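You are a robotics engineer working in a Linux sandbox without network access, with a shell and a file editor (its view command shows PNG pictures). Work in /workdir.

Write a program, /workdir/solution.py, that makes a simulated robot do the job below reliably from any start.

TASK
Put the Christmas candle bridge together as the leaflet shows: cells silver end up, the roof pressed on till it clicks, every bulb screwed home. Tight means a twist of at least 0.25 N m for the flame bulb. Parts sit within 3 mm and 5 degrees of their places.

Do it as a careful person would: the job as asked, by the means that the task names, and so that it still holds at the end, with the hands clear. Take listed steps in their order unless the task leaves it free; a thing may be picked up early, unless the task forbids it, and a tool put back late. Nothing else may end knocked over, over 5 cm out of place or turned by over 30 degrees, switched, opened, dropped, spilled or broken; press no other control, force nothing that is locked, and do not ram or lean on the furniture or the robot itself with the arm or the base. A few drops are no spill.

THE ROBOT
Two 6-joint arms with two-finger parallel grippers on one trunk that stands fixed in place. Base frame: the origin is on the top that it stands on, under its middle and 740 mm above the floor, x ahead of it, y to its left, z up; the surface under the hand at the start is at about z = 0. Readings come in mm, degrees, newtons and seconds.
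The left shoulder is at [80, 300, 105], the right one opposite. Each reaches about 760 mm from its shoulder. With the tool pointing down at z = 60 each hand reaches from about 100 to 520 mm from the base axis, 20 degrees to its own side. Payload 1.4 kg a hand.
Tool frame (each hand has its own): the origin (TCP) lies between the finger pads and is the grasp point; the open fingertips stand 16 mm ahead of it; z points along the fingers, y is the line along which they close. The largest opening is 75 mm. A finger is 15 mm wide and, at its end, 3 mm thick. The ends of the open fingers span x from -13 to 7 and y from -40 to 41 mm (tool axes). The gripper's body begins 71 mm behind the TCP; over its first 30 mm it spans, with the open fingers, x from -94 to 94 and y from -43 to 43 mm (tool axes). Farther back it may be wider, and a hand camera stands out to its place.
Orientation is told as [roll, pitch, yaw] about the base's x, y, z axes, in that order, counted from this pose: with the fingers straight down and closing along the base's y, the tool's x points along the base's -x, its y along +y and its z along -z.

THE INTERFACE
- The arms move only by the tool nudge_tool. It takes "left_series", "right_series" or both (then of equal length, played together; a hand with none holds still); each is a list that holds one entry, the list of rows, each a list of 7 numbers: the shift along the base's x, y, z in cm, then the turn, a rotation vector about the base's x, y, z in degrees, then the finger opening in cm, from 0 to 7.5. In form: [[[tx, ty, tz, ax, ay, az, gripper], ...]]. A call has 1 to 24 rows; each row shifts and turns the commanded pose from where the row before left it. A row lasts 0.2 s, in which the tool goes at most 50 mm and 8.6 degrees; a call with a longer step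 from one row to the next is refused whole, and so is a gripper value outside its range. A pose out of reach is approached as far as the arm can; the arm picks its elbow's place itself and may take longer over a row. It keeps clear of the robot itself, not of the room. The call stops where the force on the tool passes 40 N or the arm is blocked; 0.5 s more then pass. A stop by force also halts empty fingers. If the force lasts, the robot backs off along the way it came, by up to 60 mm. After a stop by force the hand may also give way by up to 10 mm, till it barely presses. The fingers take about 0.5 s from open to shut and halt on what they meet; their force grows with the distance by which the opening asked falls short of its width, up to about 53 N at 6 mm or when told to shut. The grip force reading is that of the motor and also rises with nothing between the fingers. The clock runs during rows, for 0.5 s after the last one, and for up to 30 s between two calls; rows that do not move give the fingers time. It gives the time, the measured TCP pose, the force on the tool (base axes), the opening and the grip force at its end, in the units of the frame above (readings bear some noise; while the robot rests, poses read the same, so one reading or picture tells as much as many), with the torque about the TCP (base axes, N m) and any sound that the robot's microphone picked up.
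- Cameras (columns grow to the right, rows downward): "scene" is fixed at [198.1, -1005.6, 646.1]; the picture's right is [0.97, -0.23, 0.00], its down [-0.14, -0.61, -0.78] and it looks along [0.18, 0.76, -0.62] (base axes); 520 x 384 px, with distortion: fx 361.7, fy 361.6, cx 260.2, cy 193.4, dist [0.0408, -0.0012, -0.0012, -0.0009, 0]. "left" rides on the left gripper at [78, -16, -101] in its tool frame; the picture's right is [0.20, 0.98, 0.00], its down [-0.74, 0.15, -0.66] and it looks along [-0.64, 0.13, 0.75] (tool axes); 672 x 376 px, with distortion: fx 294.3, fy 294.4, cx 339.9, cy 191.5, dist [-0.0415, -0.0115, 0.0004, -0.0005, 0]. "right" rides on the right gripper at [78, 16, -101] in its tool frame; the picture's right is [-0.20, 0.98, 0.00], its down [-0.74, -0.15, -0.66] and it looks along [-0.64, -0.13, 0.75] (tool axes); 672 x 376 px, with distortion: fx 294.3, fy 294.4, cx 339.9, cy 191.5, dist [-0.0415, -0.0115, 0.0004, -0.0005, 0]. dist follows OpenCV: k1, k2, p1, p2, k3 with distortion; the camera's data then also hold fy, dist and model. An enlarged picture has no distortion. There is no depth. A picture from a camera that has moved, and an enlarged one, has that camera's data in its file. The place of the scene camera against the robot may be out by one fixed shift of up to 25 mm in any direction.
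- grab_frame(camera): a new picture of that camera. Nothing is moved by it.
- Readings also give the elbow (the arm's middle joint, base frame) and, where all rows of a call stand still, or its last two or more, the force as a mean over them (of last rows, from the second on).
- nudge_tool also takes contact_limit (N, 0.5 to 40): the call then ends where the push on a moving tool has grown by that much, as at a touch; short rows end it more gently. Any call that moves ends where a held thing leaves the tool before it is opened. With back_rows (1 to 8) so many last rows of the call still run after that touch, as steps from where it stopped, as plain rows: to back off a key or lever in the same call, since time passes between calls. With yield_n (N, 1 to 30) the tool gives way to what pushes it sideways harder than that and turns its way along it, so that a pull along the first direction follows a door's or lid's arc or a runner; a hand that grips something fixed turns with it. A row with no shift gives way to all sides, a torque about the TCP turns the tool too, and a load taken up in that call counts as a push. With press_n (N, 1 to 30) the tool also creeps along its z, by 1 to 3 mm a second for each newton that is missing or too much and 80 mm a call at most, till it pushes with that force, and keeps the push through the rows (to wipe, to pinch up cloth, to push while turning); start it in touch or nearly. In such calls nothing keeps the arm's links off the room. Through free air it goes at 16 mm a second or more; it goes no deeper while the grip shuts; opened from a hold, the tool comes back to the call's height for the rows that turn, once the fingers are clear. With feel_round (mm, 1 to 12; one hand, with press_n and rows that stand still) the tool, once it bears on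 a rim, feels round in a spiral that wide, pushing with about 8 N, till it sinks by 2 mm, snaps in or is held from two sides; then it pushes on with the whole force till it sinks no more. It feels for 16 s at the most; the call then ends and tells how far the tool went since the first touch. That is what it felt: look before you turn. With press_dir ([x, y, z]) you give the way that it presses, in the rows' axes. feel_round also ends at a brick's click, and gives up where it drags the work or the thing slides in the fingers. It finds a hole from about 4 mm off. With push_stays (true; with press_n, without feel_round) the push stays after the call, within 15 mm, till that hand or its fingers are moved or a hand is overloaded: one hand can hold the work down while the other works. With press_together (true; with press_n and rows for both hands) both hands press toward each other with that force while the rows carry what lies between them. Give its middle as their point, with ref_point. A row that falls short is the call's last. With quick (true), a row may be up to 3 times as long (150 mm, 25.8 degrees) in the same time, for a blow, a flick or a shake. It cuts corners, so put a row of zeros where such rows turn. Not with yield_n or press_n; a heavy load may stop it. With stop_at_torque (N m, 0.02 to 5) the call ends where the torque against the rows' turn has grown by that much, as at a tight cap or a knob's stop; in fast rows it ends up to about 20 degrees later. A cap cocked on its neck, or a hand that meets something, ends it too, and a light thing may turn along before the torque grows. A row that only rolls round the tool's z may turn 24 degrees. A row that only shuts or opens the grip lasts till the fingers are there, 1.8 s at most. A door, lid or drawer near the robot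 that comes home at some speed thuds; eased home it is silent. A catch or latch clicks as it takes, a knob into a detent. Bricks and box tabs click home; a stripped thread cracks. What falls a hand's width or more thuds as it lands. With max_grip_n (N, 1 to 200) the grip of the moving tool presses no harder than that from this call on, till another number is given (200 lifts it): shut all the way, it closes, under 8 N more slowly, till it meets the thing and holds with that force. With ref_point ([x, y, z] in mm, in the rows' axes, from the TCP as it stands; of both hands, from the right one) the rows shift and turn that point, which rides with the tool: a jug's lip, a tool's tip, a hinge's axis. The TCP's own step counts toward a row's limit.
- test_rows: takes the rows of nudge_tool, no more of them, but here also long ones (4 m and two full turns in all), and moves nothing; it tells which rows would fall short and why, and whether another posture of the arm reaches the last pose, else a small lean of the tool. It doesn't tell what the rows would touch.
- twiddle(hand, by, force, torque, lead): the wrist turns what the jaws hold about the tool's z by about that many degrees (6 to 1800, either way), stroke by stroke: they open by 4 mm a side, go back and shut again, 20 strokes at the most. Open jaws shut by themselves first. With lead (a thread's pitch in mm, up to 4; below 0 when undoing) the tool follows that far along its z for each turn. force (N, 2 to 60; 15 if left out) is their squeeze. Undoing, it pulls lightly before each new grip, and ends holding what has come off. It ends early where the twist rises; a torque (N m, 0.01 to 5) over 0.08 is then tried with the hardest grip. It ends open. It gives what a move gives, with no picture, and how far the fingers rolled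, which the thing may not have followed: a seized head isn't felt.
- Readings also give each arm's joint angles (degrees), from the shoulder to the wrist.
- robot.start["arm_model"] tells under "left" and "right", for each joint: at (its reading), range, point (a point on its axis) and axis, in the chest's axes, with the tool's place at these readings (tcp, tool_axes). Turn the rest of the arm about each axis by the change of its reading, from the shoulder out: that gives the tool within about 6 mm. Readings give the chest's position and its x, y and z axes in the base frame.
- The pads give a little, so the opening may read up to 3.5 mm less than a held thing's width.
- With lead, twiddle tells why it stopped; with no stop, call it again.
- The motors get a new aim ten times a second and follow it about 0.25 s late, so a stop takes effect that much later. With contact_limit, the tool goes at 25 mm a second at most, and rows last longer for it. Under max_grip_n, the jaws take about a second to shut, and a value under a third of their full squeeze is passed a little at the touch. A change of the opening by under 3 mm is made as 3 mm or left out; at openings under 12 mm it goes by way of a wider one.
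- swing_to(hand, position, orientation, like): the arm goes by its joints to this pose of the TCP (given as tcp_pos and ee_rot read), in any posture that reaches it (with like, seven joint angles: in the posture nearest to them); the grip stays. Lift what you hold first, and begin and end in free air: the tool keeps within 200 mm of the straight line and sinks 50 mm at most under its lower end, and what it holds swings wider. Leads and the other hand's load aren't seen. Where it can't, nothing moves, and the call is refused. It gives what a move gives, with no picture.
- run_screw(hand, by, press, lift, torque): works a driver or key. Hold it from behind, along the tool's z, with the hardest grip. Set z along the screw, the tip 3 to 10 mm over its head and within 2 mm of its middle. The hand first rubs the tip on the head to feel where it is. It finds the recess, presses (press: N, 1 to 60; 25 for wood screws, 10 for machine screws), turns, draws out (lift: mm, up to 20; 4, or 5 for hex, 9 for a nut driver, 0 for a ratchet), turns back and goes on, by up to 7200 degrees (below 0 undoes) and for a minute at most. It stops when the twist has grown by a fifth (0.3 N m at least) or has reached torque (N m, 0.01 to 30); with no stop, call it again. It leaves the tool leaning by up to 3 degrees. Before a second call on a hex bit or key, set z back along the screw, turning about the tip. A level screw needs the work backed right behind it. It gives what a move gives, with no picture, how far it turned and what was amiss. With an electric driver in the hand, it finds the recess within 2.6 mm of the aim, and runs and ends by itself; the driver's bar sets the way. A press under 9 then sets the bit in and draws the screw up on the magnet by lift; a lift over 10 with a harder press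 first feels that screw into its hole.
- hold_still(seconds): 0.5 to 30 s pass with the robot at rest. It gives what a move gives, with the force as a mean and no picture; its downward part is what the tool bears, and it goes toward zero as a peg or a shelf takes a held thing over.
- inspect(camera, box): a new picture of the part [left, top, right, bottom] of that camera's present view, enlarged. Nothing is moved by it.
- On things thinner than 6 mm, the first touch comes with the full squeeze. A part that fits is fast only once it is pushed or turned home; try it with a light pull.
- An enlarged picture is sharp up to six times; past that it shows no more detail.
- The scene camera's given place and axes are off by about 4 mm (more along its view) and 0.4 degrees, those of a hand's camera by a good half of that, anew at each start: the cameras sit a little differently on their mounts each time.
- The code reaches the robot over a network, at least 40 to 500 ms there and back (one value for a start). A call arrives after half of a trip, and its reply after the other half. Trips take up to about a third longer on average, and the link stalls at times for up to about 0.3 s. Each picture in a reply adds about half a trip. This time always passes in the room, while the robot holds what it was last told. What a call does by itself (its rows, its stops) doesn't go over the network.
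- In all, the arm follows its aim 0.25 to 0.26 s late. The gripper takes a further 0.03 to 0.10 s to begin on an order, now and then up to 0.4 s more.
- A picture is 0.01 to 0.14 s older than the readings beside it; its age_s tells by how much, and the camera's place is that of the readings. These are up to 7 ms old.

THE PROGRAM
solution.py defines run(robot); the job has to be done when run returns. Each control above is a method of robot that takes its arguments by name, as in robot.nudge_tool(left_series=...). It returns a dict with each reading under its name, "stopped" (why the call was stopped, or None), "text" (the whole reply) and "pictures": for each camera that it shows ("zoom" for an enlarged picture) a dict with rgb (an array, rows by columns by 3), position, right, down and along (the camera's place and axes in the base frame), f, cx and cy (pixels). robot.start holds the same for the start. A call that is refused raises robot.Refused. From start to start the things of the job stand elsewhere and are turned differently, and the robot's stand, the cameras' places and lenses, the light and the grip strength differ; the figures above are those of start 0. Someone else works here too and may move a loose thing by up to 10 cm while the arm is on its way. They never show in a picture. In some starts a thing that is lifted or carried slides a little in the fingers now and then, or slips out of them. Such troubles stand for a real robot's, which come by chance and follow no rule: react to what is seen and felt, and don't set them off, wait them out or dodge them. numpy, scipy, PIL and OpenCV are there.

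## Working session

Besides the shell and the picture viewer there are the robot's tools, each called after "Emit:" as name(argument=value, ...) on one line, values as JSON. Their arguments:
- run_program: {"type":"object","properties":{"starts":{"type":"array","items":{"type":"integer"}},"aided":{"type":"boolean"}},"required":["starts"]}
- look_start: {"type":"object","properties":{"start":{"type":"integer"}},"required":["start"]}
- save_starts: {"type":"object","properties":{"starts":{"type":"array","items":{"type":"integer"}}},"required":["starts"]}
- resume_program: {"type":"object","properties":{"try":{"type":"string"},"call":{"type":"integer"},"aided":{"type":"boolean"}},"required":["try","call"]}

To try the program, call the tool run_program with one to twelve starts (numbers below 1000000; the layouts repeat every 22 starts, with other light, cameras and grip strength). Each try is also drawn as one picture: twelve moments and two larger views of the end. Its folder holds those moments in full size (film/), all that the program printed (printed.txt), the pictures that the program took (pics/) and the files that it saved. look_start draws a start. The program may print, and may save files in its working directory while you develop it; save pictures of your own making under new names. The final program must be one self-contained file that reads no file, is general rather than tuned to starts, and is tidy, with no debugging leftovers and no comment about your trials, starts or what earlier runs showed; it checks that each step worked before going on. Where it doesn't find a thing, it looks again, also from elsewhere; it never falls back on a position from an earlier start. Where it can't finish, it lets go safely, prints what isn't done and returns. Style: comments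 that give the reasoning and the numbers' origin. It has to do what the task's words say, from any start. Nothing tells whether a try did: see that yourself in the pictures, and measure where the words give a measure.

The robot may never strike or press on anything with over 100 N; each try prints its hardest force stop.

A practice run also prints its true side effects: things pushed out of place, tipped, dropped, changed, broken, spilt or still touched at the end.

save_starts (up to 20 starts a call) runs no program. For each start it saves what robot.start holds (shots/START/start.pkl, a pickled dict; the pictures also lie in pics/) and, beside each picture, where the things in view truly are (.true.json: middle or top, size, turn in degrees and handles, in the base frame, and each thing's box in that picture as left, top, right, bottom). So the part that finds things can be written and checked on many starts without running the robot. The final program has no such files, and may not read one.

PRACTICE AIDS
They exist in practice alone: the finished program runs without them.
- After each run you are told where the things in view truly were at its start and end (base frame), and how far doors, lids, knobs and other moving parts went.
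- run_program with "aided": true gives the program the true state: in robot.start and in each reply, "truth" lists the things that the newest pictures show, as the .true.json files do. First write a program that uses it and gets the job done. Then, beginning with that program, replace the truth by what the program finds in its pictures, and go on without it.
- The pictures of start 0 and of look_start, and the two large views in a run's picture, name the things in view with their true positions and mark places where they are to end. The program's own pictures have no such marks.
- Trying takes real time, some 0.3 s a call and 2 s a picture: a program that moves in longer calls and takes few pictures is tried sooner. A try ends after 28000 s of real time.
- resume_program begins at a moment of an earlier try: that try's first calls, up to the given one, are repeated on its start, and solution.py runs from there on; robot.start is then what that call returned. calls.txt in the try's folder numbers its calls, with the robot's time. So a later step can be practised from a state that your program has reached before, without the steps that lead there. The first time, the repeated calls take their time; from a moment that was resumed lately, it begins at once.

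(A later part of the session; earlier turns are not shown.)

```bash
cd /workdir && cat src/k_fit.py src/l_job.py src/z_run.txt
```

```text
# ---------------------------------------------------------------- fitting a part to the bridge

class Fitter(Handler):
    """Parts have 0.7 mm of play and a move scatters by half of that, so each is lined up by sight and set down softly."""
    HOVER = 3.5

    def __init__(self, robot):
        super().__init__(robot)
        self.parts = {}  # for each goal, the thing that has been left on or in its seat

    def offset(self, hand, goal):
        """The held part's pose in the axes of its place."""
        return inv(self.bridge.T @ goal.place) @ self.where(hand.load)

    def engaged(self, hand, goal):
        """Whether the held part is some way onto or into its seat."""
        x, y, z = self.offset(hand, goal)[:3, 3]
        return math.hypot(x, y) < 5 and z < goal.depth - 2.8

    def jolt(self):
        """The bridge stands loose, so a touch may have moved it a little."""
        self.belief.loosen(self.bridge, spread((0.7, 0.7, 0), (0, 0, 0.2)))

    def view(self, hand, X, size):
        """An enlarged picture round the points X, fitted to the bridge, so that the arm's errors drop out of what it shows."""
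        for again in (False, True):
            pic = self.enlarged(hand, X, size)
            H, S = self.belief.seen_from(hand, self.bridge)
            fit = self.fit(pic, self.bridge, S)
            if fit.hits >= 25 and fit.share >= 0.55:
                self.belief.absorb(H, S, gap(self.bridge.T, fit.T), fit.info)
                pic.T = hand.eye()
                break
            if not again:
                self.belief.loosen(self.bridge, spread((4, 4, 0), (0, 0, 1)))
                if self.bridge not in self.look(hand):
                    raise Trouble("the bridge is not where it was")
        return pic

    def sight(self, hand, goal):
        """Measure the held part and its seat in one picture. True if the part was found."""
        thing = hand.load
        self.check_load(hand)
        X = [apply(self.bridge.T @ goal.place, goal.depth * EZ), apply(self.where(thing), thing.kind.centre)]
        return self.watch(hand, self.view(hand, X, thing.kind.radius + 2))

    def approach(self, hand, goal):
        """Bring the part over its seat; if it has slid in the fingers on the way, the hand takes another posture."""
        thing = hand.load
        for _ in range(3):
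            grip = thing.grip
            cost, tools = self.fitting(hand, thing.hold, goal, inv(grip)[None])
            if not cost.min() < 40:
                break
            self.go(hand, hand.solve(shifted(tools[0, cost[0].argmin()], goal.rise * EZ)))
            self.check_load(hand)
            bridge = self.bridge.T
            self.look(hand)
            if not self.sight(hand, goal):
                break
            slid, pushed = gap(grip, thing.grip), gap(bridge, self.bridge.T)
            if norm(slid[:3]) < 3 and norm(slid[3:]) < 4 * DEG and norm(pushed[:3]) < 8:
                return
        raise Trouble(f"the {thing.kind.name} cannot be fitted as it is held")

    def line_up(self, hand, goal, bias):
        """Bring the part just above its seat: upright, and so that the shoulder's turn lands it within half a millimetre.

        It is taken to be `bias` away from where it looks to be. Returns its pose."""
        for k in range(9):
            T = shifted(self.where(hand.load), bias)
            mouth = self.bridge.T @ goal.place @ pose(goal.depth * EZ)
            period = math.pi if goal.kind is ROOF else 1e-6
            mouth = mouth @ pose(R=rot(EZ * period * round(yaw_of(inv(mouth) @ T) / period)))
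            height = T[2, 3] - mouth[2, 3]
            landing, hover = gap(hand.swing(T, -height)[1], mouth), hand.swing(mouth, self.HOVER)[1]
            upright = norm(landing[3:]) < (1.8 + 0.3 * k) * DEG
            if k == 8 or upright and norm(landing[:2]) < 0.45 + 0.05 * k and 0.5 < height < 2 * self.HOVER:
                return T
            if not upright or norm(gap(T, hover)[:3]) > 10:
                self.straight(hand, hover @ inv(T) @ hand.tool())
            else:
                hand.shift(T[:3, 3], gap(T, hover)[:3])
            self.sight(hand, goal)

    def lower(self, hand, goal, T):
        """Swing the part down from its pose T until it is 4 mm past the seat's mouth, or the hand feels it stand on something."""
        free = hand.reading("ft_force")[2]
        for drop in (T[2, 3] - apply(self.bridge.T @ goal.place, goal.depth * EZ)[2] + 2.5, 2.5, 2.5):
            hand.turn_joints(hand.swing(T, -drop)[0])
            if self.offset(hand, goal)[2, 3] < goal.depth - 4 or hand.reading("ft_force")[2] > max(free, 0) + 4:
                break
        self.jolt()
        self.sight(hand, goal)

    def thread(self, hand, goal):
        """Bring the held part to its seat, and a few millimetres onto or into it."""
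        thing, farther = hand.load, 0.0
        self.approach(hand, goal)
        for k in range(8):
            ray = unit(self.where(thing)[:3, 3] - hand.eye()[:3, 3])
            self.lower(hand, goal, self.line_up(hand, goal, farther * ray + self.rng.normal(size=3) * (0.4, 0.4, 0) * (k > 2)))
            if self.engaged(hand, goal):
                return
            # It stands on the rim, so its height is known, and with that how far along the camera's ray it is.
            height = self.offset(hand, goal)[2, 3] - goal.depth
            farther = np.clip(0.6 * height / -ray[2], -2, 2)
            hand.turn_joints(hand.swing(self.where(thing), 3 + 1.5 * self.HOVER)[0])
            self.sight(hand, goal)
        raise Trouble(f"the {thing.kind.name} does not go in")

    def push_home(self, hand, goal):
        """Push ever harder, up to what the firmest push fit takes, until the part is down or, for the roof, has clicked."""
        for force in (8, 8, 14) + (20, 25, 30) * (goal.kind in (CELL, ROOF)):
            if force > 10:
                hand.set_opening(0, 2.2 * force)
            left = self.offset(hand, goal)[2, 3]
            hand.press(force, int(np.clip(3.5 * left / force + 4, 4, 24)))
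            self.jolt()
            self.sight(hand, goal)
            if "snap" in hand.heard if goal.kind is ROOF else self.offset(hand, goal)[2, 3] < 1.8:
                break
        if force > 10:
            hand.press(2)  # or the hand would sink as it opens

    def examine(self, hand, goal, heights):
        """Look for a part on or in the seat, near these heights over its place. Returns its pose in the place's axes, or None."""
        kind, seat = goal.kind, self.bridge.T @ goal.place
        pic = self.view(hand, apply(seat, kind.centre + np.outer([min(heights), max(heights)], EZ)), kind.radius + 14)
        things, self.things = self.things, [t for t in self.things if t is not self.parts[goal]]
        found, best = None, 0.55
        for height in heights:
            trial = Thing(kind, self.bridge.T @ goal.place @ pose(height * EZ))
            fit = self.fit(pic, trial, spread((0.7, 0.7, 2.5), (3, 3, 1)), pieces=kind.on_bridge)
            if fit.hits >= 20 and fit.share > best and self.colours(pic, trial, fit.T)[0] > 0.5:
                found, best = inv(self.bridge.T @ goal.place) @ fit.T, fit.share + 0.1
        self.things = things
        return found

    def let_go(self, hand, goal):
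        """Leave the part at its seat, and see how it sits there: in its place, a bulb ready to be turned, or still loose.

        Before it is given up as gone, it is sought all along the seat and from other sides."""
        thing, height = hand.load, np.clip(self.offset(hand, goal)[2, 3], 0, goal.depth)
        self.parts[goal], thing.place, thing.holder, hand.load = thing, shifted(goal.place, height * EZ), None, None
        heights, found = [height] if goal.kind is BULB or height < 3 else [0, height], None
        hand.set_opening(min(thing.hold.width + 8, 75))
        self.lift(hand)
        for k in range(4):
            with contextlib.suppress(Trouble):
                if k > 1:
                    self.look_at(hand, apply(self.where(thing), goal.kind.centre))
                found = self.examine(hand, goal, np.arange(0, goal.depth + 3, 4.5) if k else heights)
            if found is not None:
                break
        if found is None:
            self.forget(self.parts.pop(goal))
        elif found[2, 3] < (6.5 if goal.kind is BULB else 2.6) and angle(found[:3, 2], EZ) < (10 if goal.kind is BULB else 5) * DEG:
            thing.place = shifted(goal.place, found[2, 3] * EZ * (goal.kind is BULB))
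        else:
            self.set_free(thing, self.bridge.T @ goal.place @ found, 1.5, 2)

    def seated(self, goal):
        return goal in self.parts and self.parts[goal].place is not None

    def screw(self, goal):
        """Turn a bulb that stands in its socket until it is tight.

        The torque is limited by the grip: the pads slip on the glass at about 0.013 N m for each newton."""
        bulb, rise = self.parts[goal], 22.0
        hand, row, column, stroke = self.strokes(bulb, rise)

        def around(turn=0.0):
            T = self.where(bulb)
            return turned(SCREWING.tools(T)[row, column], -EZ * turn, T[:3, 3])

        def gauge():
            self.jolt()
            found = self.examine(hand, goal, [(inv(goal.place) @ bulb.place)[2, 3]])
            if found is not None:
                bulb.place = shifted(goal.place, found[2, 3] * EZ)
            return (inv(goal.place) @ bulb.place)[2, 3]

        self.use(hand)
        hand.opening = 42
        self.go(hand, hand.solve(shifted(around(), rise * EZ)))
        self.look(hand)
        height = gauge()
        self.straight(hand, around())
        force, running, turned_by, parts = SCREWING.force, [0.05], 0.0, math.ceil(stroke / (50 * DEG))
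        while turned_by < 5 * 2 * math.pi:
            hand.settle(around(), 1.4)
            hand.set_opening(0, force)
            if not self.holds(hand, SCREWING):
                raise Trouble("the fingers did not close on the bulb")
            axis, torques = apply(hand.tool() @ inv(SCREWING.grips[row]), 0 * EZ), []
            # The joints' friction is in the reading too; the free turns tell how much of it.
            while len(torques) < parts and sum(t > 0.15 for t in torques) < 2 and max(torques, default=0) <= 0.3:
                torques.append(hand.twist(axis, -stroke / parts, 3 if height > 1.5 else 8) - np.median(running))
            running += [t + np.median(running) for t in torques if t < 0.15]
            turn = stroke * len(torques) / parts
            turned_by += turn
            hand.set_opening(SCREWING.width + 10)
            height = gauge()
            if max(torques) > 0.3:
                if height > 1.8:
                    raise Trouble("the bulb jams before it is home")
                hand.set_opening(42, rows=1)
                self.lift(hand)
                return
            force += 9 * (sum(t > 0.15 for t in torques) > 1)
            self.straight(hand, *(around(turn * s) for s in np.linspace(1, 0, 16)[1:]))
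        raise Trouble("the bulb does not come tight")


# ---------------------------------------------------------------- the job

class Job(Fitter):
    """Works through the goals. Whatever goes wrong, it frees its hands, looks at how things stand, and goes on from there."""

    def __init__(self, robot):
        super().__init__(robot)
        self.done, self.wanted = [], None

    def plan(self, goal):
        """What to take next and how: a part for this goal, or else one that lies on or close beside such a part."""
        if not self.loose(goal.kind):
            self.wants = np.ones(len(self.grid))
            self.search()
        things = [t for t in self.loose(goal.kind) if t is self.parts.get(goal)] or self.loose(goal.kind)
        free = [t for t in things if not self.blockers(t)]
        if free:
            taking, stations = self.choose(free, goal)
            if taking[0] < np.inf:
                return taking[1:], stations

        def apart(other):
            return min(norm(apply(other.T, other.kind.centre) - apply(t.T, t.kind.centre)) for t in things)

        beside = sorted((t for kind in PARTS for t in self.loose(kind) if things and 0 < apart(t) < 80), key=apart)
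        for other in [b for t in things for b in self.blockers(t)] + beside:
            if not self.blockers(other):
                taking, stations = self.choose([other], [g for g in GOALS if g.kind is other.kind][-1], at_once=False)
                if taking[0] < np.inf:
                    return taking[1:], stations
        raise Trouble(f"no {goal.kind.name} can be reached")

    def fetch(self, goal):
        """Take a part so that it can be fitted, by way of the table if need be. Returns the hand that holds it."""
        for _ in range(8):
            (hand, thing, hold, part, tool), stations = self.plan(goal)
            self.wanted = thing
            self.take(hand, thing, hold, part, tool)
            self.parts.pop(goal, None)
            grips = inv(thing.grip)[None]
            at_once = self.fitting(hand, hold, goal, grips)[0].min() if thing.kind is goal.kind else np.inf
            if self.engaged(hand, goal) or stations is None and at_once < 10:
                return hand
            cost, tools = self.laying(hand, hold, stations or self.way_stations(goal), grips)
            if at_once < cost.min(initial=40):
                return hand
            if cost.min(initial=np.inf) < np.inf:
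                self.lay(hand, tools[np.unravel_index(cost.argmin(), cost.shape)])
            else:
                self.put_aside(hand)
        raise Trouble(f"no good hold on a {goal.kind.name}")

    def attempt(self, goal):
        if not self.seated(goal):
            hand = self.fetch(goal)
            hand.heard = ""
            if not self.engaged(hand, goal):
                self.thread(hand, goal)
            if goal.kind is not BULB:
                self.push_home(hand, goal)
            self.let_go(hand, goal)
            if not self.seated(goal):
                raise Trouble("it does not sit in its place")
        if goal.kind is BULB:
            self.wanted = self.parts[goal]
            self.screw(goal)

    def free(self, hand, goal):
        """Bring a hand up out of the work, and put down what it holds. A part that has left it may have fallen into its seat."""
        thing, opening = hand.load, hand.reading("finger_gap")
        if thing is None:
            if hand.opening == 0 and opening > 3:
                hand.set_opening(min(opening + 11, 75))
            self.lift(hand, RISE * (hand.tool()[2, 3] < 200))
            return
        x, y, z = self.offset(hand, goal)[:3, 3]
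        at_seat = thing.kind is goal.kind and math.hypot(x, y) < 15
        if opening > 3:
            self.lift(hand, max(goal.rise - z, 10) if at_seat else RISE)
            self.put_aside(hand)
        elif at_seat:
            self.let_go(hand, goal)
        else:
            hand.load = None
            self.forget(thing)

    def recover(self, goal):
        """After a trouble. A part that has thwarted three tries is perhaps not what or where it seems, and is sought anew."""
        thing, self.wanted = self.wanted, None
        if thing:
            thing.failures += 1
        for hand in [h for h in self.hands if h not in self.parked]:
            spot = hand.tool()[:3, 3]
            self.free(hand, goal)
            if thing and thing.failures >= 3 and thing.place is None and thing not in self.parts.values():
                self.forget(thing)
            self.search(spot, least=1)

    def achieve(self, goal):
        troubled = False
        for _ in range(12):
            try:
                if troubled:
                    self.recover(goal)
                self.attempt(goal)
                return True
            except (Trouble, self.robot.Refused) as why:
                print(f"{goal.name}: {why}")
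                troubled = True
        return False

    def work(self):
        self.survey()
        for goal in GOALS:
            if not self.achieve(goal):
                break
            self.done.append(goal)

    def leave(self):
        """Put down whatever is held, and take the hands away."""
        for hand in self.hands:
            for _ in range(3):
                with contextlib.suppress(Trouble, self.robot.Refused):
                    if len(self.done) < len(GOALS) and self.grid is not None and hand not in self.parked:
                        self.free(hand, GOALS[len(self.done)])
                    if hand.parking is not None:
                        self.park(hand)
                    break


def run(robot):
    job = Job(robot)
    try:
        job.work()
    except (Trouble, robot.Refused) as why:
        print(why)
    job.leave()
    left = [goal.name for goal in GOALS if goal not in job.done]
    print("Not done: " + ", ".join(left) if left else "The candle bridge is put together.")
```

```bash
cd /workdir && cat tmp/main.py tmp/hooks.py tmp/dbg.py tmp/rec.py b.sh tmp/dv.sh; ls runs; du -sh runs; df -h . | tail -1; nproc
```

```text
RESUME=None
def run(robot):
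    c=begin(robot,Job,RESUME)
    try:
        try:
            if c.grid is None: c.survey()
            for goal in GOALS[len(c.done):]:
                if not c.achieve(goal): break
                c.done.append(goal)
        except (Trouble, robot.Refused) as why: print(why)
        c.leave(); tell(c,'done',len(c.done),'t',max(h.reply['t'] for h in c.hands),'cpu',round(time.process_time()))
    except Exception: traceback.print_exc(); say(c,traceback.format_exc())
    c.robot.save()

# ---- development only: logging by wrapping; everything goes to dev.txt, important lines to the print
_log=open('dev.txt','w')
def say(c,*a): print(f'[{len(c.robot.log)+c.robot.first}]',*a,file=_log,flush=True)
def tell(c,*a): say(c,*a); print(*a)
def checkpoint(c):
    n=len(c.robot.log)+c.robot.first; dump_state(c,f'state{n}.pkl'); say(c,'checkpoint',n,'t',max(h.reply['t'] for h in c.hands),'cpu',round(time.process_time()))
def wrap_(cls,name,after=None,before=None):
    f=getattr(cls,name)
    def g(self,*a,**k):
        if before: before(self,*a,**k)
        r=f(self,*a,**k)
        if after: after(self,r,*a,**k)
        return r
    setattr(cls,name,g)
_C=[]
def extras(r): return {k:v for k,v in r.items() if not k.startswith(('left_','right_','chest','text','pictures','truth','stopped','arm_model','stops so far')) and k!='t' and 'joints allow' not in k}
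def status(h): return f"F{f2(h.reading('ft_force'),1)} M{f2(h.reading('ft_torque'))} gap {h.reading('finger_gap')} gf {h.reading('finger_force')} {h.reply['stopped'] or ''} {extras(h.reply) or ''}"
def off_(c,hand,goal):
    M=c.offset(hand,goal); return f"{f2(M[:3,3]-goal.depth*EZ,1)} tilt {f2(np.degrees(M[:2,2]),1)}"
def lean_of(G): return round(math.degrees(math.atan2(-G[2,0],-G[2,2])))
def g6(a,b): return f2(gap(a,b)*[1,1,1,57.3,57.3,57.3],1)
def _enl(c,pic,*a,**k): c.pic=pic
wrap_(Crew,'enlarged',_enl)
def _fit(c,fit,pic,thing,*a,**k): c.__dict__.setdefault('fits',{})[thing.kind.name]=f'{fit.hits}/{fit.total}'
wrap_(Scene,'fit',_fit)
def _sight(c,r,hand,goal):
    say(c,'  sight',off_(c,hand,goal),c.fits[hand.load.kind.name],c.fits['bridge'],'' if r else 'NOT FOUND'); snapshot(c,c.pic,[hand.load,c.bridge],'sight')
wrap_(Fitter,'sight',_sight)
def _w0(c,hand,pic): c.g1=hand.load.grip
def _w(c,r,hand,pic):
    d=gap(c.g1,hand.load.grip)
    if norm(d[:3])>2.5 or norm(d[3:])>4*DEG: say(c,'  SLID',g6(c.g1,hand.load.grip))
wrap_(Handler,'watch',_w,_w0)
def _goal(c,hand,goal): c.goal=goal; say(c,'thread',goal.name,'lean',lean_of(inv(hand.load.grip)))
wrap_(Fitter,'thread',None,_goal)
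def _press(h,r,force,*k):
    c=_C[0]; say(c,'  press',force,k or '',round(r,1),off_(c,h,c.goal) if h.load and getattr(c,'goal',None) else '',status(h))
wrap_(Hand,'press',_press)
def _take0(c,hand,t,hold,P,G): c.goal=None; say(c,'take',t.kind.name,hand.hand,f2(t.T[:3,3],0),'tilt',round(angle(t.T[:3,2],EZ)/DEG),'lean',lean_of(inv(P)@G),'w',hold.width); c.g0=inv(G)@P
def _take(c,r,hand,t,*a): say(c,'  taken',g6(c.g0,t.grip),c.fits[t.kind.name],status(hand)); snapshot(c,c.pic,[t],'held')
wrap_(Handler,'take',_take,_take0)
wrap_(Handler,'lay',None,lambda c,h,T:(setattr(c,'goal',None),say(c,'lay',f2(T[:3,3],0))))
wrap_(Planner,'choose',lambda c,r,things,goal,**k:say(c,'choose',goal.name,len(things),'cost',round(r[0][0],1),'stations' if r[1] else ''))
wrap_(Planner,'strokes',lambda c,r,*a:say(c,'strokes',r[0].hand,'lean',5*r[1],'stroke',round(r[3]/DEG)))
wrap_(Hand,'twist',lambda h,r,X,turn,force:say(_C[0],'  twist',round(turn/DEG),force,status(h)))
def _peer(c,r,hand,t):
    if not r: say(c,'  peer failed',c.fits.get(t.kind.name)); snapshot(c,c.pic,[t],'peerfail')
wrap_(Handler,'peer',_peer)
def _ex(c,M,hand,goal,hs):
    say(c,'  examine',goal.name,c.fits.get(goal.kind.name),c.fits['bridge'],'NONE' if M is None else f'{f2(M[:3,3],1)} {f2(np.degrees(M[:2,2]),1)}','bridge',f2(gap(c.site,c.bridge.T)[[0,1,5]]*[1,1,57.3],1)); snapshot(c,c.pic,[c.parts[goal],c.bridge],'done')
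wrap_(Fitter,'examine',_ex)
def _stop(h,aims):
    if h.reply['stopped'] or extras(h.reply): say(_C[0],'  !!',h.hand,status(h)[:400])
wrap_(Hand,'note',None,_stop)
def _fol(h,r,Q,speed=45,still=2,**k):
    d=gap(h.forward(Q[-1]),h.forward(h.q))
    if still and (norm(d[:3])>4.5 or norm(d[3:])>2*DEG): say(_C[0],'  astray',f2(d*[1,1,1,57,57,57],1),status(h))
wrap_(Hand,'follow',_fol)
def _tj(h,r,dq):
    c=_C[0]
    if h.load and getattr(c,'goal',None) and not dq[2]: say(c,'  swing',off_(c,h,c.goal),status(h))
wrap_(Hand,'turn_joints',_tj)
def census(c): return ' '.join(f'{k.name}:{len(c.loose(k))}' for k in PARTS+HOLDERS)
wrap_(Crew,'search',lambda c,r,*a,**k:say(c,'searched',census(c)),lambda c,*a,**k:say(c,'search',a,k))
def _att(c,goal): say(c,'==',goal.name); checkpoint(c); c.robot.save()
wrap_(Job,'attempt',None,_att)
_ti=Trouble.__init__
def _tr(s,*a):
    _ti(s,*a)
    if _C: say(_C[0],'TROUBLE',*a,[f.name for f in traceback.extract_stack()[-6:-1] if f.name!='g'])
Trouble.__init__=_tr
_begin=begin
def begin(*a):
    c=_begin(*a); _C[:]=[c]; return c
_dump=dump_state
def dump_state(c,path): c.__dict__.pop('pic',None); _dump(c,path)

# ---- development only
def _draw(c,pic,things,k=1.0):
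    im=cv2.resize(cv2.cvtColor(pic.rgb.clip(0,255).astype(np.uint8),cv2.COLOR_RGB2BGR),None,fx=k,fy=k)
    for t in things:
        X,uv,n,o=edge_points(pic,t.kind.pieces,c.where(t),c.others(pic,t),8)
        for p in uv: cv2.circle(im,tuple(np.round(((p+.5)*k-.5)*8).astype(int).tolist()),10,(0,255,0) if t is not c.bridge else (255,255,0),-1,cv2.LINE_AA,shift=3)
    return im
def snapshot(c,pic,things,name):
    cv2.imwrite(f'd{len(c.robot.log)+c.robot.first:04d}_{name}.jpg',_draw(c,pic,things))
def f2(v,n=2): return np.round(np.asarray(v,float),n).tolist()
def say(c,*a): print(f'[{len(c.robot.log)+c.robot.first}]',*a)
def status(h): return f"F{f2(h.reading('ft_force'),1)} M{f2(h.reading('ft_torque'))} gap {h.reading('finger_gap')} gf {h.reading('finger_force')} stop {h.reply['stopped']} "+' '.join(f'{k}={v}' for k,v in h.reply.items() if 'sound' in k or 'heard' in k)
def checkpoint(c):
    n=len(c.robot.log)+c.robot.first; dump_state(c,f'state{n}.pkl'); print('checkpoint',n)
def begin(robot,cls,resume=None):
    R=Recorder(robot); R.first=0
    if resume is None or robot.start['t']==0: c=cls(R)
    else:
        R.first=resume[1]; c=load_state(f'/workdir/runs/{resume[0]}/state{resume[1]}.pkl',R,cls)
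    R.state=lambda:{h.hand:h.q for h in c.hands}
    return c

# ---- development only: records every call with its reply
import pickle, time, traceback
class Recorder:
    def __init__(s, robot): s.robot=robot; s.start=robot.start; s.Refused=robot.Refused; s.log=[]; s.truth={}; s.take(robot.start)
    def take(s,r):
        for t in r.get('truth',[]): s.truth[t['name'],tuple(t['centre'])]=t
    def __getattr__(s,name):
        def f(**k):
            r=getattr(s.robot,name)(**k); s.take(r); s.log.append((name,k,{**{a:b for a,b in r.items() if a!='truth'},'pictures':{c:{a:b for a,b in p.items() if a!='rgb'} for c,p in r.get('pictures',{}).items()}},s.state() if r.get('pictures') else None)); return r
        return f
    def state(s): return None
    def save(s,**k): pickle.dump(dict(**k,first=s.__dict__.get('first',0),start=s.start,log=s.log,truth=s.truth),open('log.pkl','wb'))
class _P(pickle.Pickler):
    def persistent_id(s,o):
        if isinstance(o,Kind): return ('kind',o.name)
        if isinstance(o,Recorder) or type(o).__name__=='Dummy': return ('robot',)
        if isinstance(o,type) and globals().get(o.__name__) is o: return ('class',o.__name__)
        if 'Hold' in globals() and isinstance(o,Hold): return ('hold',)+[(k.name,i) for k in HOLDS for i,h in enumerate(HOLDS[k]) if h is o][0]
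        if 'Goal' in globals() and isinstance(o,Goal): return ('goal',o.name)
def dump_state(c,path):
    album,c.album=c.album,[]; shots=c.__dict__.pop('shots',None); per,c.perches=c.perches,{h:p[:1500].astype(np.float32) for h,p in c.perches.items()}
    with open(path,'wb') as f: _P(f).dump(c)
    c.album=album; c.perches=per
    if shots: c.shots=shots
def load_state(path,robot,cls=None):
    kinds={k.name:k for k in PARTS+HOLDERS+(BRIDGE,LEAFLET)}
    class U(pickle.Unpickler):
        def persistent_load(s,p):
            return {'kind':lambda:kinds[p[1]],'robot':lambda:robot,'class':lambda:globals()[p[1]],'hold':lambda:HOLDS[kinds[p[1]]][p[2]],'goal':lambda:[g for g in GOALS if g.name==p[1]][0]}[p[0]]()
    c=U(open(path,'rb')).load()
    if cls: c.__class__=cls
    c.perches={h:p.astype(float) for h,p in c.perches.items()}
    return c
#!/bin/bash
cd /workdir; ./build.sh src/[a-z]_*.py tmp/rec.py tmp/dbg.py tmp/hooks.py "$@"
#!/bin/bash
# dv.sh RUN from to : dev.txt between call numbers, without noise
awk -v a=${2:-0} -v b=${3:-99999} '{n=substr($1,2,length($1)-2)+0; if(n>=a&&n<=b) print}' /workdir/runs/$1/dev.txt | sed "s/{'stops so far[^}]*}//; s/, /,/g" | grep -v "!! .*gf [0-9.]*  *$" | grep -v checkpoint | cut -c1-${W:-170}
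002_start1
004_start1
005_start7
006_start1
006_start10
006_start12
006_start20
006_start4
006_start6
007_start16
007_start6
007_start7
008_start20
008_start6
009_start6
009_start7
010_start6
011_start6
012_start0
012_start20
013_start0
013_start20
014_start1
014_start10
014_start20
014_start4
015_start0
015_start11
015_start12
015_start2
015_start3
015_start5
015_start7
015_start8
015_start9
016_start12
016_start5
017_start12
018_start12
018_start5
019_start5
020_start0
021_start0
021_start3
022_start3
023_start0
023_start13
023_start14
023_start5
023_start6
024_start0
024_start5
024_start6
025_start0
025_start11
025_start12
025_start2
025_start3
025_start4
025_start5
025_start9
026_start0
5.7G	runs
/dev/vda        252G  8.2G   74G  11% /
2
```

```bash
cd /workdir && cat tmp/w2.py tmp/w5.py tmp/dry3.py tmp/rp.py; ls tmp
```

```text
from dev import *
src=''.join(open(f'/workdir/src/{n}.py').read() for n in ALL)
for a in sys.argv[1:]:
    x,y=a.split('=>'); assert x in src,x; src=src.replace(x,y)
g={}; exec(compile(src,'lib','exec'),g); globals().update({k:v for k,v in g.items() if k[0]!='_'})
class H:
    def tool(s): return s.T
class S(Handler):
    def __init__(s): pass
    def without_bridge(s,p): return p
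    def others(s,p,t): return s.o
kinds={k.name:k for k in PARTS+(BRIDGE,)}
for e in [e for e in pickle.load(open('/tmp/eps.pkl','rb')) if e['w']]:
    c=S(); h=H(); t=Thing(CELL,None); t.holder=h; h.load=t; t.hold=HOLDS[CELL][0]; goal=[x for x in GOALS if x.name==e['goal']][0]; out=[]; al=[]
    for k,w in enumerate(e['w']):
        p=Picture.__new__(Picture); p.__dict__.update(w['pic']); p.rgb=p.rgb.astype(np.float32)
        if k==0: t.grip,t.grip_doubt=w['grip'],w['doubt']; g0=t.grip; al=[]
        h.T=w['tool']; c.o=[(kinds[n].pieces,T) for n,T in w['others']]
        ok=c.watch(h,p); M=inv(w['bridge']@goal.place)@h.T@t.grip
        ray=unit(t.grip[:3,3]-apply(inv(h.T),p.T[:3,3])); al.append(f"{(t.grip-g0)[:3,3]@ray:.1f}"+('' if ok else '?'))
        z=M[2,3]-goal.depth
        if w['F'][2]>3.5 and (z>-4 or z<-28) and w['F'][2]<12: out.append(f"{z if z>-4 else M[2,3]:.1f}"+('r' if z>-4 else 's'))
    print(e['run'][4:],e['goal'],' '.join(out),'|',' '.join(al[:16]))
exec(open('/workdir/tmp/w2.py').read().split('for e in [e')[0].replace('sys.argv[1:]','[]'))
def episodes(kind):
    EP=[e for e in pickle.load(open('/tmp/eps2.pkl','rb')) if len(e['w'])>3 and kind.name in e['goal']]
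    for e in EP:
        k=max(i for i,w in enumerate(e['w']) if i==0 or 'take' in w['by']); e['w']=e['w'][k:]
        for w in e['w']: p=Picture.__new__(Picture); p.__dict__.update(w['pic']); p.rgb=p.rgb.astype(np.float32); w['p']=p
    return EP
def setup(kind,w):
    c=S(); h=H(); t=Thing(kind,None); t.holder=h; h.load=t; t.hold=HOLDS[kind][0]; h.T=w['tool']; c.o=[(kinds[n].pieces,T) for n,T in w['others']]; t.grip,t.grip_doubt=w['grip'],w['doubt']; return c,h,t
if __name__=='__main__':
  ims=[]
  P=[lathe([(20.65, 0), (20.65, 10.8)], "yellow"),Rim((0,0,10.8),20.65,'yellow'),Rim((0,0,10.8),18.8,'dark'),Rim((0,0,3),7.7,'dark')]
  for e in episodes(DISH)[:12]:
    w=e['w'][2]; c,h,t=setup(DISH,w); p=w['p']; T=h.T@t.grip
    P2=[lathe([(20.65, 0), (20.65, 10.8)], "yellow")]
    im=overlay(g,p,[(P2,T),(P[1:],T)],1.5,()); u,v=(1.5*p.project(apply(T,DISH.centre))).astype(int); ims.append(cv2.getRectSubPix(im,(440,400),(float(u),float(v))))
  cv2.imwrite('/tmp/sheet.png',np.vstack([np.hstack(ims[:4]),np.hstack(ims[4:8])]))
# dry run of the dev program from a saved survey, with perception stubbed: ./py tmp/dry3.py STATE
from rp import *
from dry import Dummy
g=prog('tmp/main.py'); globals().update({k:v for k,v in g.items() if k[0]!='_'})
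class D2(Dummy):
    tw=0
    def hold_still(s,**k): return s.r
    def nudge_tool(s,**k):
        h=[h for h in c.hands if h.hand+'_series' in k][0]; rows=np.array(k[h.hand+'_series'][0]); tw='press_n' in k and np.abs(rows[:,5]).sum()>5
        if 'press_n' in k and not tw:
            d=0.5 if not(h.load and getattr(c,'goal',None)) else min(c.offset(h,c.goal)[2,3],len(rows)*k['press_n']/3)
            s.T[h.hand]=shifted(s.T[h.hand],np.array(k['press_dir'])*d)
        r=super().nudge_tool(**k); r['t']=1; r['heard']='snap' if 'press_n' in k and not tw else ''
        if not r['heard']: del r['heard']
        s.tw+=tw; r[h.hand+'_ft_torque']=[0,0,0.4*(tw and s.tw%5==0)]
        if h.opening==0 and getattr(c,'w',0): r[h.hand+'_finger_gap']=c.w
        return r
R=D2(int(sys.argv[1])); rec=Recorder(R); rec.first=0; c=load_state(f'/workdir/states/s{sys.argv[1]}.pkl',rec,Job); g['_C'][:]=[c]; c.parts={}; c.done=[]; c.wanted=None
for h in c.hands: h.adrift=False; h.heard=''; h.note_picture=lambda p:None; h.mount=np.eye(4); h.aim=R.T[h.hand]=h.forward(h.q); h.motors=h.q; h.reply=R.r
c.fits={k.name:'' for k in PARTS+(BRIDGE,)}; c.pic=None
Crew.look=lambda c,h:list(c.things); Crew.enlarged=lambda *a:None; Handler.peer=lambda *a:True; Handler.watch=lambda *a:True; Fitter.view=lambda *a:True; Fitter.examine=lambda *a:np.eye(4); Handler.holds=lambda *a:True
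t0=Handler.take
def tk(c,hand,t,hold,*a): c.w=hold.width; t0(c,hand,t,hold,*a)
Handler.take=tk; g['snapshot']=lambda *a:None; g['checkpoint']=lambda c:None; g['begin']=lambda *a:c; rec.save=lambda **k:None
if len(sys.argv)>2: exec(sys.argv[2])
t=time.time(); g['run'](R); print(R.n,'calls',time.time()-t)
# offline replay of a logged try with the present code: G=prog(); c=resume(G,run,checkpoint)
from dev import *
import traceback
class End(Exception): pass
class Replay:
    class Refused(Exception): pass
    def __init__(s,run,at=0):
        s.D=loadlog(run); s.first=s.D.get('first',0); s.n=max(at-s.first,0); s.start=s.D['start'] if s.n==0 else s.D['log'][s.n-1][2]
    def __getattr__(s,name):
        def f(**k):
            if s.n>=len(s.D['log']): raise End('log ends')
            n,kk,r,_=s.D['log'][s.n]
            if n!=name: raise End(f'call {s.n+s.first+1}: {name} instead of {n}')
            s.n+=1; return r
        return f
def prog(*extra):
    g={}; fs=sorted(glob.glob('/workdir/src/[a-z]_*.py'))+['/workdir/tmp/rec.py','/workdir/tmp/dbg.py','/workdir/tmp/hooks.py']+['/workdir/'+e for e in extra]
    src=''.join(open(f).read() for f in fs); open('/tmp/lib.py','w').write(src); os.makedirs('/tmp/dry',exist_ok=True); os.chdir('/tmp/dry'); exec(compile(src,'/tmp/lib.py','exec'),g); return g
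def resume(g,run,at,cls,src=None):
    R=g['Recorder'](Replay(run,at)); R.first=at
    c=g[cls](R) if at==0 else g['load_state'](f'/workdir/runs/{src or run}/state{at}.pkl',R,g[cls]); return c
a.png
all.sh
b.png
body.py
body2.py
body3.py
bridges.pkl
cal1.py
cal2.py
cal3.py
cal4.py
cal5.py
cal6.py
close.py
collect.py
d1.py
d2.py
d3.py
d4.py
dbg.py
dry.py
dry2.py
dry3.py
dv.sh
e1.py
ekf1.py
ekf2.py
fb.py
fing.py
fing2.py
fit0.py
fit16.pkl
fit6.pkl
fit7.pkl
fric.py
fric_a.py
fric_b.py
glob1.py
glob2.py
hold.py
hold2.py
hooks.py
j1.py
j2.py
j3.py
j4.py
j5.py
leaf.pkl
leaf.py
m1.py
m2.py
m3.py
m4.py
m5.py
m6.py
main.py
mem.txt
mkstates.py
mv.py
o1.txt
o2.txt
obs.pkl
oor.py
oth.py
parts.py
plan1.py
plan2.py
rec.py
room.py
rp.py
rs.py
shade.py
shade2.py
shapes.pkl
surv.py
survey.py
t1.py
t2.py
t3.py
t4.py
t5.py
th1.py
th2.py
top.py
tx.py
v1.py
w1.py
w1b.py
w2.py
w3.py
w4.py
w5.py
w6.py
w7.py
w8.py
zchk.py
```

```bash
cd /workdir && for s in 0 2 3 4 5 9 11 12; do echo "-- $s"; grep "TROUBLE" runs/025_start$s/dev.txt | sed 's/^\[[0-9]*\] TROUBLE //' | cut -c1-130 | sort | uniq -c | sort -rn | head -8; done
```

```text
-- 0
     12 no cell can be reached ['achieve', 'attempt', 'fetch', 'plan']
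      1 it does not sit in its place ['<module>', 'run', 'achieve', 'attempt']
-- 2
      8 out of reach ['free', 'put_aside', 'lay', 'go']
      2 the right hand does not get to its place ['achieve', 'attempt', 'screw', 'settle']
      2 the bridge is not where it was ['thread', 'approach', 'sight', 'view']
      1 the right arm was stopped on its way: stopped in row 17 (right hand): the force on the tool passed its limit at 57 N (the readings
      1 the right arm was stopped on its way: out of reach ['free', 'put_aside', 'lay', 'go']
      1 the dish does not go in ['achieve', 'attempt', 'thread']
-- 3
      8 out of reach ['free', 'put_aside', 'lay', 'go']
      7 the left arm was stopped on its way: out of reach ['attempt', 'fetch', 'take', 'go']
      6 the right hand does not get to its place ['achieve', 'attempt', 'screw', 'settle']
      5 the bridge is not where it was ['thread', 'approach', 'sight', 'view']
      3 the bridge is not where it was ['thread', 'lower', 'sight', 'view']
      2 the left arm was stopped on its way: out of reach ['free', 'put_aside', 'lay', 'go']
      2 the bridge is not where it was ['thread', 'line_up', 'sight', 'view']
      1 the way is out of reach ['attempt', 'thread', 'line_up', 'straight']
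-- 4
     10 the right hand does not get to its place ['achieve', 'attempt', 'screw', 'settle']
      3 the bridge is not where it was ['thread', 'approach', 'sight', 'view']
      2 the bridge is not where it was ['thread', 'line_up', 'sight', 'view']
      1 the right hand was stopped: stopped in row 3 (right hand): the force on the tool passed its limit at 48 N (the readings are from a
      1 the right hand does not get to its place ['attempt', 'fetch', 'take', 'settle']
      1 the dish is not where it was ['attempt', 'fetch', 'take']
      1 the bridge is not where it was ['thread', 'lower', 'sight', 'view']
      1 no free way ['recover', 'search', 'look_from', 'go']
-- 5
      5 the right hand does not get to its place ['achieve', 'attempt', 'screw', 'settle']
      4 out of reach ['free', 'put_aside', 'lay', 'go']
      2 the bridge is not where it was ['thread', 'line_up', 'sight', 'view']
      1 the way is out of reach ['attempt', 'thread', 'line_up', 'straight']
      1 the way is out of reach ['attempt', 'fetch', 'take', 'straight']
      1 the right hand was stopped: stopped in row 4 (right hand): the force on the tool passed its limit at 60 N (the readings are from a
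      1 the right hand was stopped: it ended far from its aim ['attempt', 'fetch', 'take', 'straight']
      1 the bulb is not where it was ['attempt', 'fetch', 'take']
-- 9
     16 the right hand does not get to its place ['achieve', 'attempt', 'screw', 'settle']
      5 the bridge is not where it was ['thread', 'line_up', 'sight', 'view']
      5 out of reach ['free', 'put_aside', 'lay', 'go']
      4 the bridge is not where it was ['thread', 'approach', 'sight', 'view']
      2 the bulb is not where it was ['attempt', 'fetch', 'take']
      1 the right hand was stopped: stopped in row 5 (right hand): the force on the tool passed its limit at 42 N (the readings are from a
      1 the right hand was stopped: stopped in row 5 (right hand): the arm was blocked (hand on something outside); the commanded pose is 
      1 the right hand was stopped: stopped in row 4 (right hand): the force on the tool passed its limit at 46 N (the readings are from a
-- 11
      4 the bridge is not where it was ['thread', 'approach', 'sight', 'view']
      4 out of reach ['free', 'put_aside', 'lay', 'go']
      3 the bulb is not where it was ['attempt', 'fetch', 'take']
      3 the bridge is not where it was ['thread', 'line_up', 'sight', 'view']
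      2 the right hand does not get to its place ['attempt', 'fetch', 'take', 'settle']
      2 the right hand does not get to its place ['achieve', 'attempt', 'screw', 'settle']
      2 the bridge is not where it was ['thread', 'lower', 'sight', 'view']
      1 the way down to the bulb is not free ['attempt', 'fetch', 'take']
-- 12
     12 no cell can be reached ['achieve', 'attempt', 'fetch', 'plan']
      1 the right hand was stopped: it ended far from its aim ['attempt', 'thread', 'line_up', 'straight']
      1 the right arm was stopped on its way: it ended far from its aim ['attempt', 'thread', 'approach', 'go']
      1 it does not sit in its place ['<module>', 'run', 'achieve', 'attempt']
```

```bash
cd /workdir && for s in 0 2 3 4 5 9 11 12; do echo "-- $s"; grep -B3 "TROUBLE.*\(does not get\|ended far\)" runs/025_start$s/dev.txt | grep -v checkpoint | sed "s/{'stops so far[^}]*}//; s/, /,/g" | cut -c1-170 | head -24; done
```

```text
-- 0
-- 2
[870]   twist -43 8 F[-2.6,-1.7,9.1] M[0.09,0.1,0.02] gap 19.8 gf 21.8  
[872]   examine bulb 1 86/93 58/80 [-0.8,-0.1,0.6] [1.4,-1.4] bridge [-1.6,5.8,1.3]
[873]   astray [1.5,0.9,-9.1,-0.1,-0.0,-0.0] F[-2.4,-0.3,-1.0] M[-0.03,-0.07,-0.05] gap 30.7 gf 0.1  
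[873] TROUBLE the right hand does not get to its place ['achieve','attempt','screw','settle']
--
[906]   twist -43 8 F[-2.2,-1.9,13.4] M[0.13,0.1,0.33] gap 19.8 gf 21.1  
[908]   examine bulb 1 98/99 67/96 [-0.5,0.2,-0.5] [1.8,-0.0] bridge [-1.2,4.5,1.0]
[909]   astray [1.4,-1.6,-11.9,0.2,0.1,-0.3] F[0.4,0.7,0.3] M[-0.03,-0.02,-0.03] gap 30.7 gf 0.1  
[909] TROUBLE the right hand does not get to its place ['achieve','attempt','screw','settle']
-- 3
[846]   twist -37 8 F[-3.7,-4.1,9.7] M[0.0,0.03,0.06] gap 19.8 gf 26.0  
[848]   examine bulb 1 107/111 37/49 [-0.3,0.2,0.8] [1.0,-0.5] bridge [3.2,-0.6,0.2]
[849]   astray [0.4,0.2,-13.0,0.5,-0.0,0.1] F[-4.6,-1.5,-2.5] M[-0.02,-0.04,-0.03] gap 30.8 gf 0.1  
[849] TROUBLE the right hand does not get to its place ['achieve','attempt','screw','settle']
--
[862]   twist -37 8 F[-1.3,1.4,11.2] M[-0.02,0.11,0.05] gap 19.8 gf 25.8  
[864]   examine bulb 1 107/111 32/44 [-0.3,0.2,0.2] [1.3,-0.5] bridge [2.4,-0.5,0.4]
[865]   astray [0.3,-1.5,-12.3,0.3,-0.1,-0.1] F[-4.8,-2.3,-1.4] M[0.01,-0.05,-0.05] gap 30.8 gf 0.1  
[865] TROUBLE the right hand does not get to its place ['achieve','attempt','screw','settle']
--
[875]   twist -50 8 F[-5.0,-3.8,9.2] M[-0.01,0.12,0.04] gap 19.8 gf 21.0  
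[877]   examine bulb 1 106/108 69/86 [-0.6,0.4,-0.5] [2.1,-0.6] bridge [2.6,0.2,0.3]
[878]   astray [-0.1,-1.1,-11.1,0.4,0.1,0.1] F[-5.0,-2.0,-2.7] M[-0.01,-0.03,-0.03] gap 30.8 gf 0.1  
[878] TROUBLE the right hand does not get to its place ['achieve','attempt','screw','settle']
--
[888]   twist -43 8 F[-2.9,-2.6,10.1] M[-0.01,0.1,0.3] gap 19.8 gf 25.9  
[890]   examine bulb 1 107/110 63/70 [-0.5,0.3,0.1] [-1.3,-0.1] bridge [3.2,0.3,0.1]
[891]   astray [1.3,-0.6,-12.4,0.4,0.0,-0.0] F[-3.7,-2.3,-2.7] M[-0.03,-0.03,-0.02] gap 30.8 gf 0.1  
[891] TROUBLE the right hand does not get to its place ['achieve','attempt','screw','settle']
--
[917]   twist -40 8 F[-2.2,-1.6,10.6] M[-0.09,0.04,0.21] gap 19.8 gf 21.0  
[919]   examine bulb 1 112/115 50/56 [-0.2,-0.0,-0.3] [-1.0,-0.1] bridge [3.6,-0.5,0.2]
[920]   astray [0.7,-0.4,-12.2,0.2,-0.1,0.1] F[-4.6,-0.9,-2.6] M[-0.06,-0.04,-0.03] gap 30.8 gf 0.1  
[920] TROUBLE the right hand does not get to its place ['achieve','attempt','screw','settle']
-- 4
[275] choose dish 4 1 cost 2.3 
[275] take dish right [505.0,66.0,-1.0] tilt 0 lean 30 w 41.3
[285] TROUBLE the right hand does not get to its place ['attempt','fetch','take','settle']
--
[723]   examine bulb 1 100/110 81/82 [0.3,0.3,0.6] [-0.3,-2.1] bridge [-4.5,0.4,0.1]
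[724]   !! right F[-2.8,2.2,-1.2] M[-0.04,-0.01,-0.04] gap 30.8 gf 0.1  
[724]   astray [0.9,1.1,-9.6,-0.0,-0.2,0.0] F[-2.8,2.2,-1.2] M[-0.04,-0.01,-0.04] gap 30.8 gf 0.1  
[724] TROUBLE the right hand does not get to its place ['achieve','attempt','screw','settle']
--
[743]   examine bulb 1 104/108 82/85 [-0.1,0.4,0.2] [0.2,-2.8] bridge [-4.0,0.2,-0.0]
[744]   !! right F[-3.9,0.8,-2.5] M[-0.03,-0.02,-0.02] gap 30.4 gf 0.1  
[744]   astray [0.7,-0.9,-10.2,-0.1,-0.1,-0.0] F[-3.9,0.8,-2.5] M[-0.03,-0.02,-0.02] gap 30.4 gf 0.1  
[744] TROUBLE the right hand does not get to its place ['achieve','attempt','screw','settle']
--
[758]   examine bulb 1 94/106 91/93 [0.2,0.2,-0.6] [-0.2,-1.7] bridge [-3.9,0.1,-0.0]
[759]   !! right F[-3.1,1.4,-2.1] M[-0.04,-0.01,-0.04] gap 30.8 gf 0.1  
[759]   astray [-1.0,0.4,-9.8,-0.0,0.3,-0.1] F[-3.1,1.4,-2.1] M[-0.04,-0.01,-0.04] gap 30.8 gf 0.1  
[759] TROUBLE the right hand does not get to its place ['achieve','attempt','screw','settle']
--
[781]   examine bulb 1 84/85 43/44 [-0.3,-0.0,-1.1] [1.3,-1.9] bridge [-3.9,0.9,-0.0]
[782]   !! right F[-2.5,1.3,-1.9] M[-0.01,-0.03,-0.05] gap 30.8 gf 0.1  
[782]   astray [0.4,1.1,-10.1,-0.0,0.3,-0.0] F[-2.5,1.3,-1.9] M[-0.01,-0.03,-0.05] gap 30.8 gf 0.1  
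[782] TROUBLE the right hand does not get to its place ['achieve','attempt','screw','settle']
--
-- 5
[199] choose dish 2 3 cost 2.9 
[199] take dish right [303.0,276.0,-0.0] tilt 0 lean 40 w 41.3
[203]   astray [-3.3,-6.6,-3.2,-1.6,0.6,-0.2] F[2.0,2.8,5.0] M[-0.08,0.17,0.13] gap 53.6 gf 0.0  
[203] TROUBLE the right hand was stopped: it ended far from its aim ['attempt','fetch','take','straight']
--
[952]   examine bulb 5 108/109 82/101 [-0.6,-0.4,2.0] [2.6,-1.3] bridge [9.3,2.7,0.8]
[953]   !! right F[-3.5,-1.2,-1.5] M[-0.02,-0.04,-0.06] gap 30.7 gf 0.0  
[953]   astray [0.5,0.5,-9.2,-0.1,-0.3,-0.1] F[-3.5,-1.2,-1.5] M[-0.02,-0.04,-0.06] gap 30.7 gf 0.0  
[953] TROUBLE the right hand does not get to its place ['achieve','attempt','screw','settle']
--
[967]   examine bulb 5 111/111 76/96 [-0.5,-0.3,1.5] [2.3,-1.1] bridge [9.2,2.4,0.8]
[968]   !! right F[-3.9,-1.8,-1.5] M[-0.01,-0.02,-0.02] gap 31.0 gf 0.0  
[968]   astray [0.4,1.1,-10.7,-0.3,-0.7,-0.4] F[-3.9,-1.8,-1.5] M[-0.01,-0.02,-0.02] gap 31.0 gf 0.0  
[968] TROUBLE the right hand does not get to its place ['achieve','attempt','screw','settle']
--
[981]   examine bulb 5 108/109 63/74 [-0.3,0.3,0.8] [2.6,-1.9] bridge [9.9,1.4,0.8]
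[982]   !! right F[-4.5,-3.2,-1.8] M[0.0,-0.03,-0.03] gap 31.0 gf 0.0  
[982]   astray [0.3,0.1,-11.5,0.0,-0.8,-0.4] F[-4.5,-3.2,-1.8] M[0.0,-0.03,-0.03] gap 31.0 gf 0.0  
[982] TROUBLE the right hand does not get to its place ['achieve','attempt','screw','settle']
--
[997]   examine bulb 5 110/111 64/75 [-0.2,-0.1,0.3] [1.8,-1.3] bridge [9.2,1.9,0.7]
[998]   !! right F[-2.2,-0.8,-1.1] M[-0.02,-0.02,-0.05] gap 30.8 gf 0.1  
[998]   astray [0.2,0.1,-11.4,-0.1,-0.5,-0.1] F[-2.2,-0.8,-1.1] M[-0.02,-0.02,-0.05] gap 30.8 gf 0.1  
[998] TROUBLE the right hand does not get to its place ['achieve','attempt','screw','settle']
-- 9
[643] choose bulb 1 4 cost 3.1 stations
[643] take bulb right [210.0,-567.0,10.0] tilt 90 lean -55 w 20.6
[648]   astray [-4.4,4.8,-2.8,1.4,0.8,0.1] F[-1.5,4.9,11.6] M[0.16,-0.14,0.1] gap 33.6 gf 0.1  
[648] TROUBLE the right hand was stopped: it ended far from its aim ['attempt','fetch','take','straight']
--
[819]   examine bulb 1 111/112 30/46 [-0.6,0.2,0.6] [0.2,-1.8] bridge [-0.6,-5.9,-0.9]
[820]   !! right F[-2.9,2.1,-1.6] M[-0.03,0.0,-0.04] gap 30.8 gf 0.1  
[820]   astray [-1.0,0.9,-9.4,0.5,0.6,0.2] F[-2.9,2.1,-1.6] M[-0.03,0.0,-0.04] gap 30.8 gf 0.1  
[820] TROUBLE the right hand does not get to its place ['achieve','attempt','screw','settle']
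--
[869]   astray [-3.7,3.6,-2.6,1.1,1.0,0.3] F[5.1,-0.9,2.5] M[-0.02,0.09,-0.02] gap 33.7 gf 0.1  
[871]   !! right F[-0.6,0.5,-0.8] M[0.03,0.05,-0.02] gap 33.7 gf 0.1  
[872]   !! right F[2.5,-2.1,0.1] M[-0.01,-0.01,-0.03] gap 33.7 gf 0.1  
[872] TROUBLE the right hand does not get to its place ['attempt','fetch','take','settle']
--
[973]   examine bulb 5 112/112 54/58 [-0.1,0.6,-0.3] [0.9,-0.8] bridge [-0.1,-8.1,-1.0]
[974]   !! right F[-3.9,-0.3,-2.0] M[-0.03,-0.02,-0.02] gap 30.9 gf 0.0  
[974]   astray [-0.8,-0.6,-9.7,-0.1,0.9,-0.0] F[-3.9,-0.3,-2.0] M[-0.03,-0.02,-0.02] gap 30.9 gf 0.0  
[974] TROUBLE the right hand does not get to its place ['achieve','attempt','screw','settle']
--
[1087]   examine bulb 2 112/113 102/152 [0.1,0.3,0.5] [0.3,-0.4] bridge [-0.4,-6.2,-1.1]
[1088]   !! right F[-2.9,2.5,-1.6] M[-0.03,0.02,-0.04] gap 30.6 gf 0.0  
[1088]   astray [-1.1,-0.5,-8.8,0.3,0.6,0.2] F[-2.9,2.5,-1.6] M[-0.03,0.02,-0.04] gap 30.6 gf 0.0  
[1088] TROUBLE the right hand does not get to its place ['achieve','attempt','screw','settle']
-- 11
[213] choose dish 4 1 cost 3.2 
[213] take dish right [332.0,273.0,0.0] tilt 0 lean 45 w 41.3
[218]   astray [-2.9,-5.8,-2.4,-1.3,0.5,0.1] F[-0.6,1.1,7.1] M[-0.16,-0.14,-0.2] gap 53.6 gf 0.2  
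[220] TROUBLE the right hand does not get to its place ['attempt','fetch','take','settle']
--
[790]   twist -43 8 F[-2.8,-1.5,7.0] M[-0.04,0.07,0.08] gap 19.8 gf 20.3  
[792]   examine bulb 5 110/110 40/42 [-0.2,0.7,-0.2] [2.2,-2.3] bridge [0.0,2.4,0.6]
[793]   astray [1.0,-0.1,-10.4,-0.1,0.1,-0.4] F[0.7,0.2,1.0] M[-0.02,-0.03,-0.07] gap 30.6 gf 0.1  
[793] TROUBLE the right hand does not get to its place ['achieve','attempt','screw','settle']
--
[1152]   twist -40 8 F[-2.8,-1.5,8.7] M[0.05,-0.03,0.29] gap 19.8 gf 21.3  
[1154]   examine bulb 4 110/110 42/43 [-0.2,0.6,-0.7] [1.3,-1.7] bridge [0.0,2.7,0.3]
[1155]   astray [0.7,0.5,-9.5,-0.1,-0.2,-0.4] F[-3.6,-0.2,-1.7] M[-0.01,-0.02,-0.03] gap 30.6 gf 0.0  
[1155] TROUBLE the right hand does not get to its place ['achieve','attempt','screw','settle']
--
[1287]   astray [14.1,-0.1,-9.0,0.1,-2.2,-0.1] F[-6.6,0.7,-1.3] M[0.01,-0.26,0.04] gap 36.8 gf 0.1  
[1287] search (array([ 519.99927326,-291.60903218,  64.06998719]),) {'least': 1}
[1288]   astray [-13.7,0.4,-0.6,2.5,2.8,1.0] F[2.1,-0.3,0.6] M[-0.03,0.07,0.03] gap 36.8 gf 0.0  
[1288] TROUBLE the right arm was stopped on its way: it ended far from its aim ['recover','search','look_from','go']
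--
[1439]   astray [1.3,-2.5,2.8,-0.5,2.5,0.4] F[0.0,-0.9,0.6] M[-0.06,0.03,0.04] gap 36.8 gf 0.0  
[1441]   peer failed 50/93
[1442]   astray [-3.7,0.0,-2.3,-0.3,2.8,-0.0] F[6.9,-0.4,-0.1] M[-0.03,0.01,0.01] gap 36.8 gf 0.1  
[1445] TROUBLE the right hand does not get to its place ['attempt','fetch','take','settle']
-- 12
[206] thread cell 1 lean 5
[209]   sight [1.4,-0.1,11.4] tilt [0.2,0.3] 70/85 254/325 
[210]   astray [-4.6,-5.8,1.0,-1.8,1.3,0.2] F[3.3,0.1,3.7] M[-0.09,0.05,-0.03] gap 13.0 gf 23.1  
[210] TROUBLE the right hand was stopped: it ended far from its aim ['attempt','thread','line_up','straight']
--
[325]   taken [1.2,-0.3,-1.8,-0.1,3.0,-0.7] 89/101 F[-0.6,0.9,-2.1] M[0.04,-0.05,-0.06] gap 12.7 gf 22.4  
[325] thread cell 1 lean 13
[326]   astray [0.9,3.9,3.6,2.7,-1.6,-0.1] F[-2.2,0.3,4.6] M[0.04,0.0,0.04] gap 12.7 gf 22.4  
[326] TROUBLE the right arm was stopped on its way: it ended far from its aim ['attempt','thread','approach','go']
```

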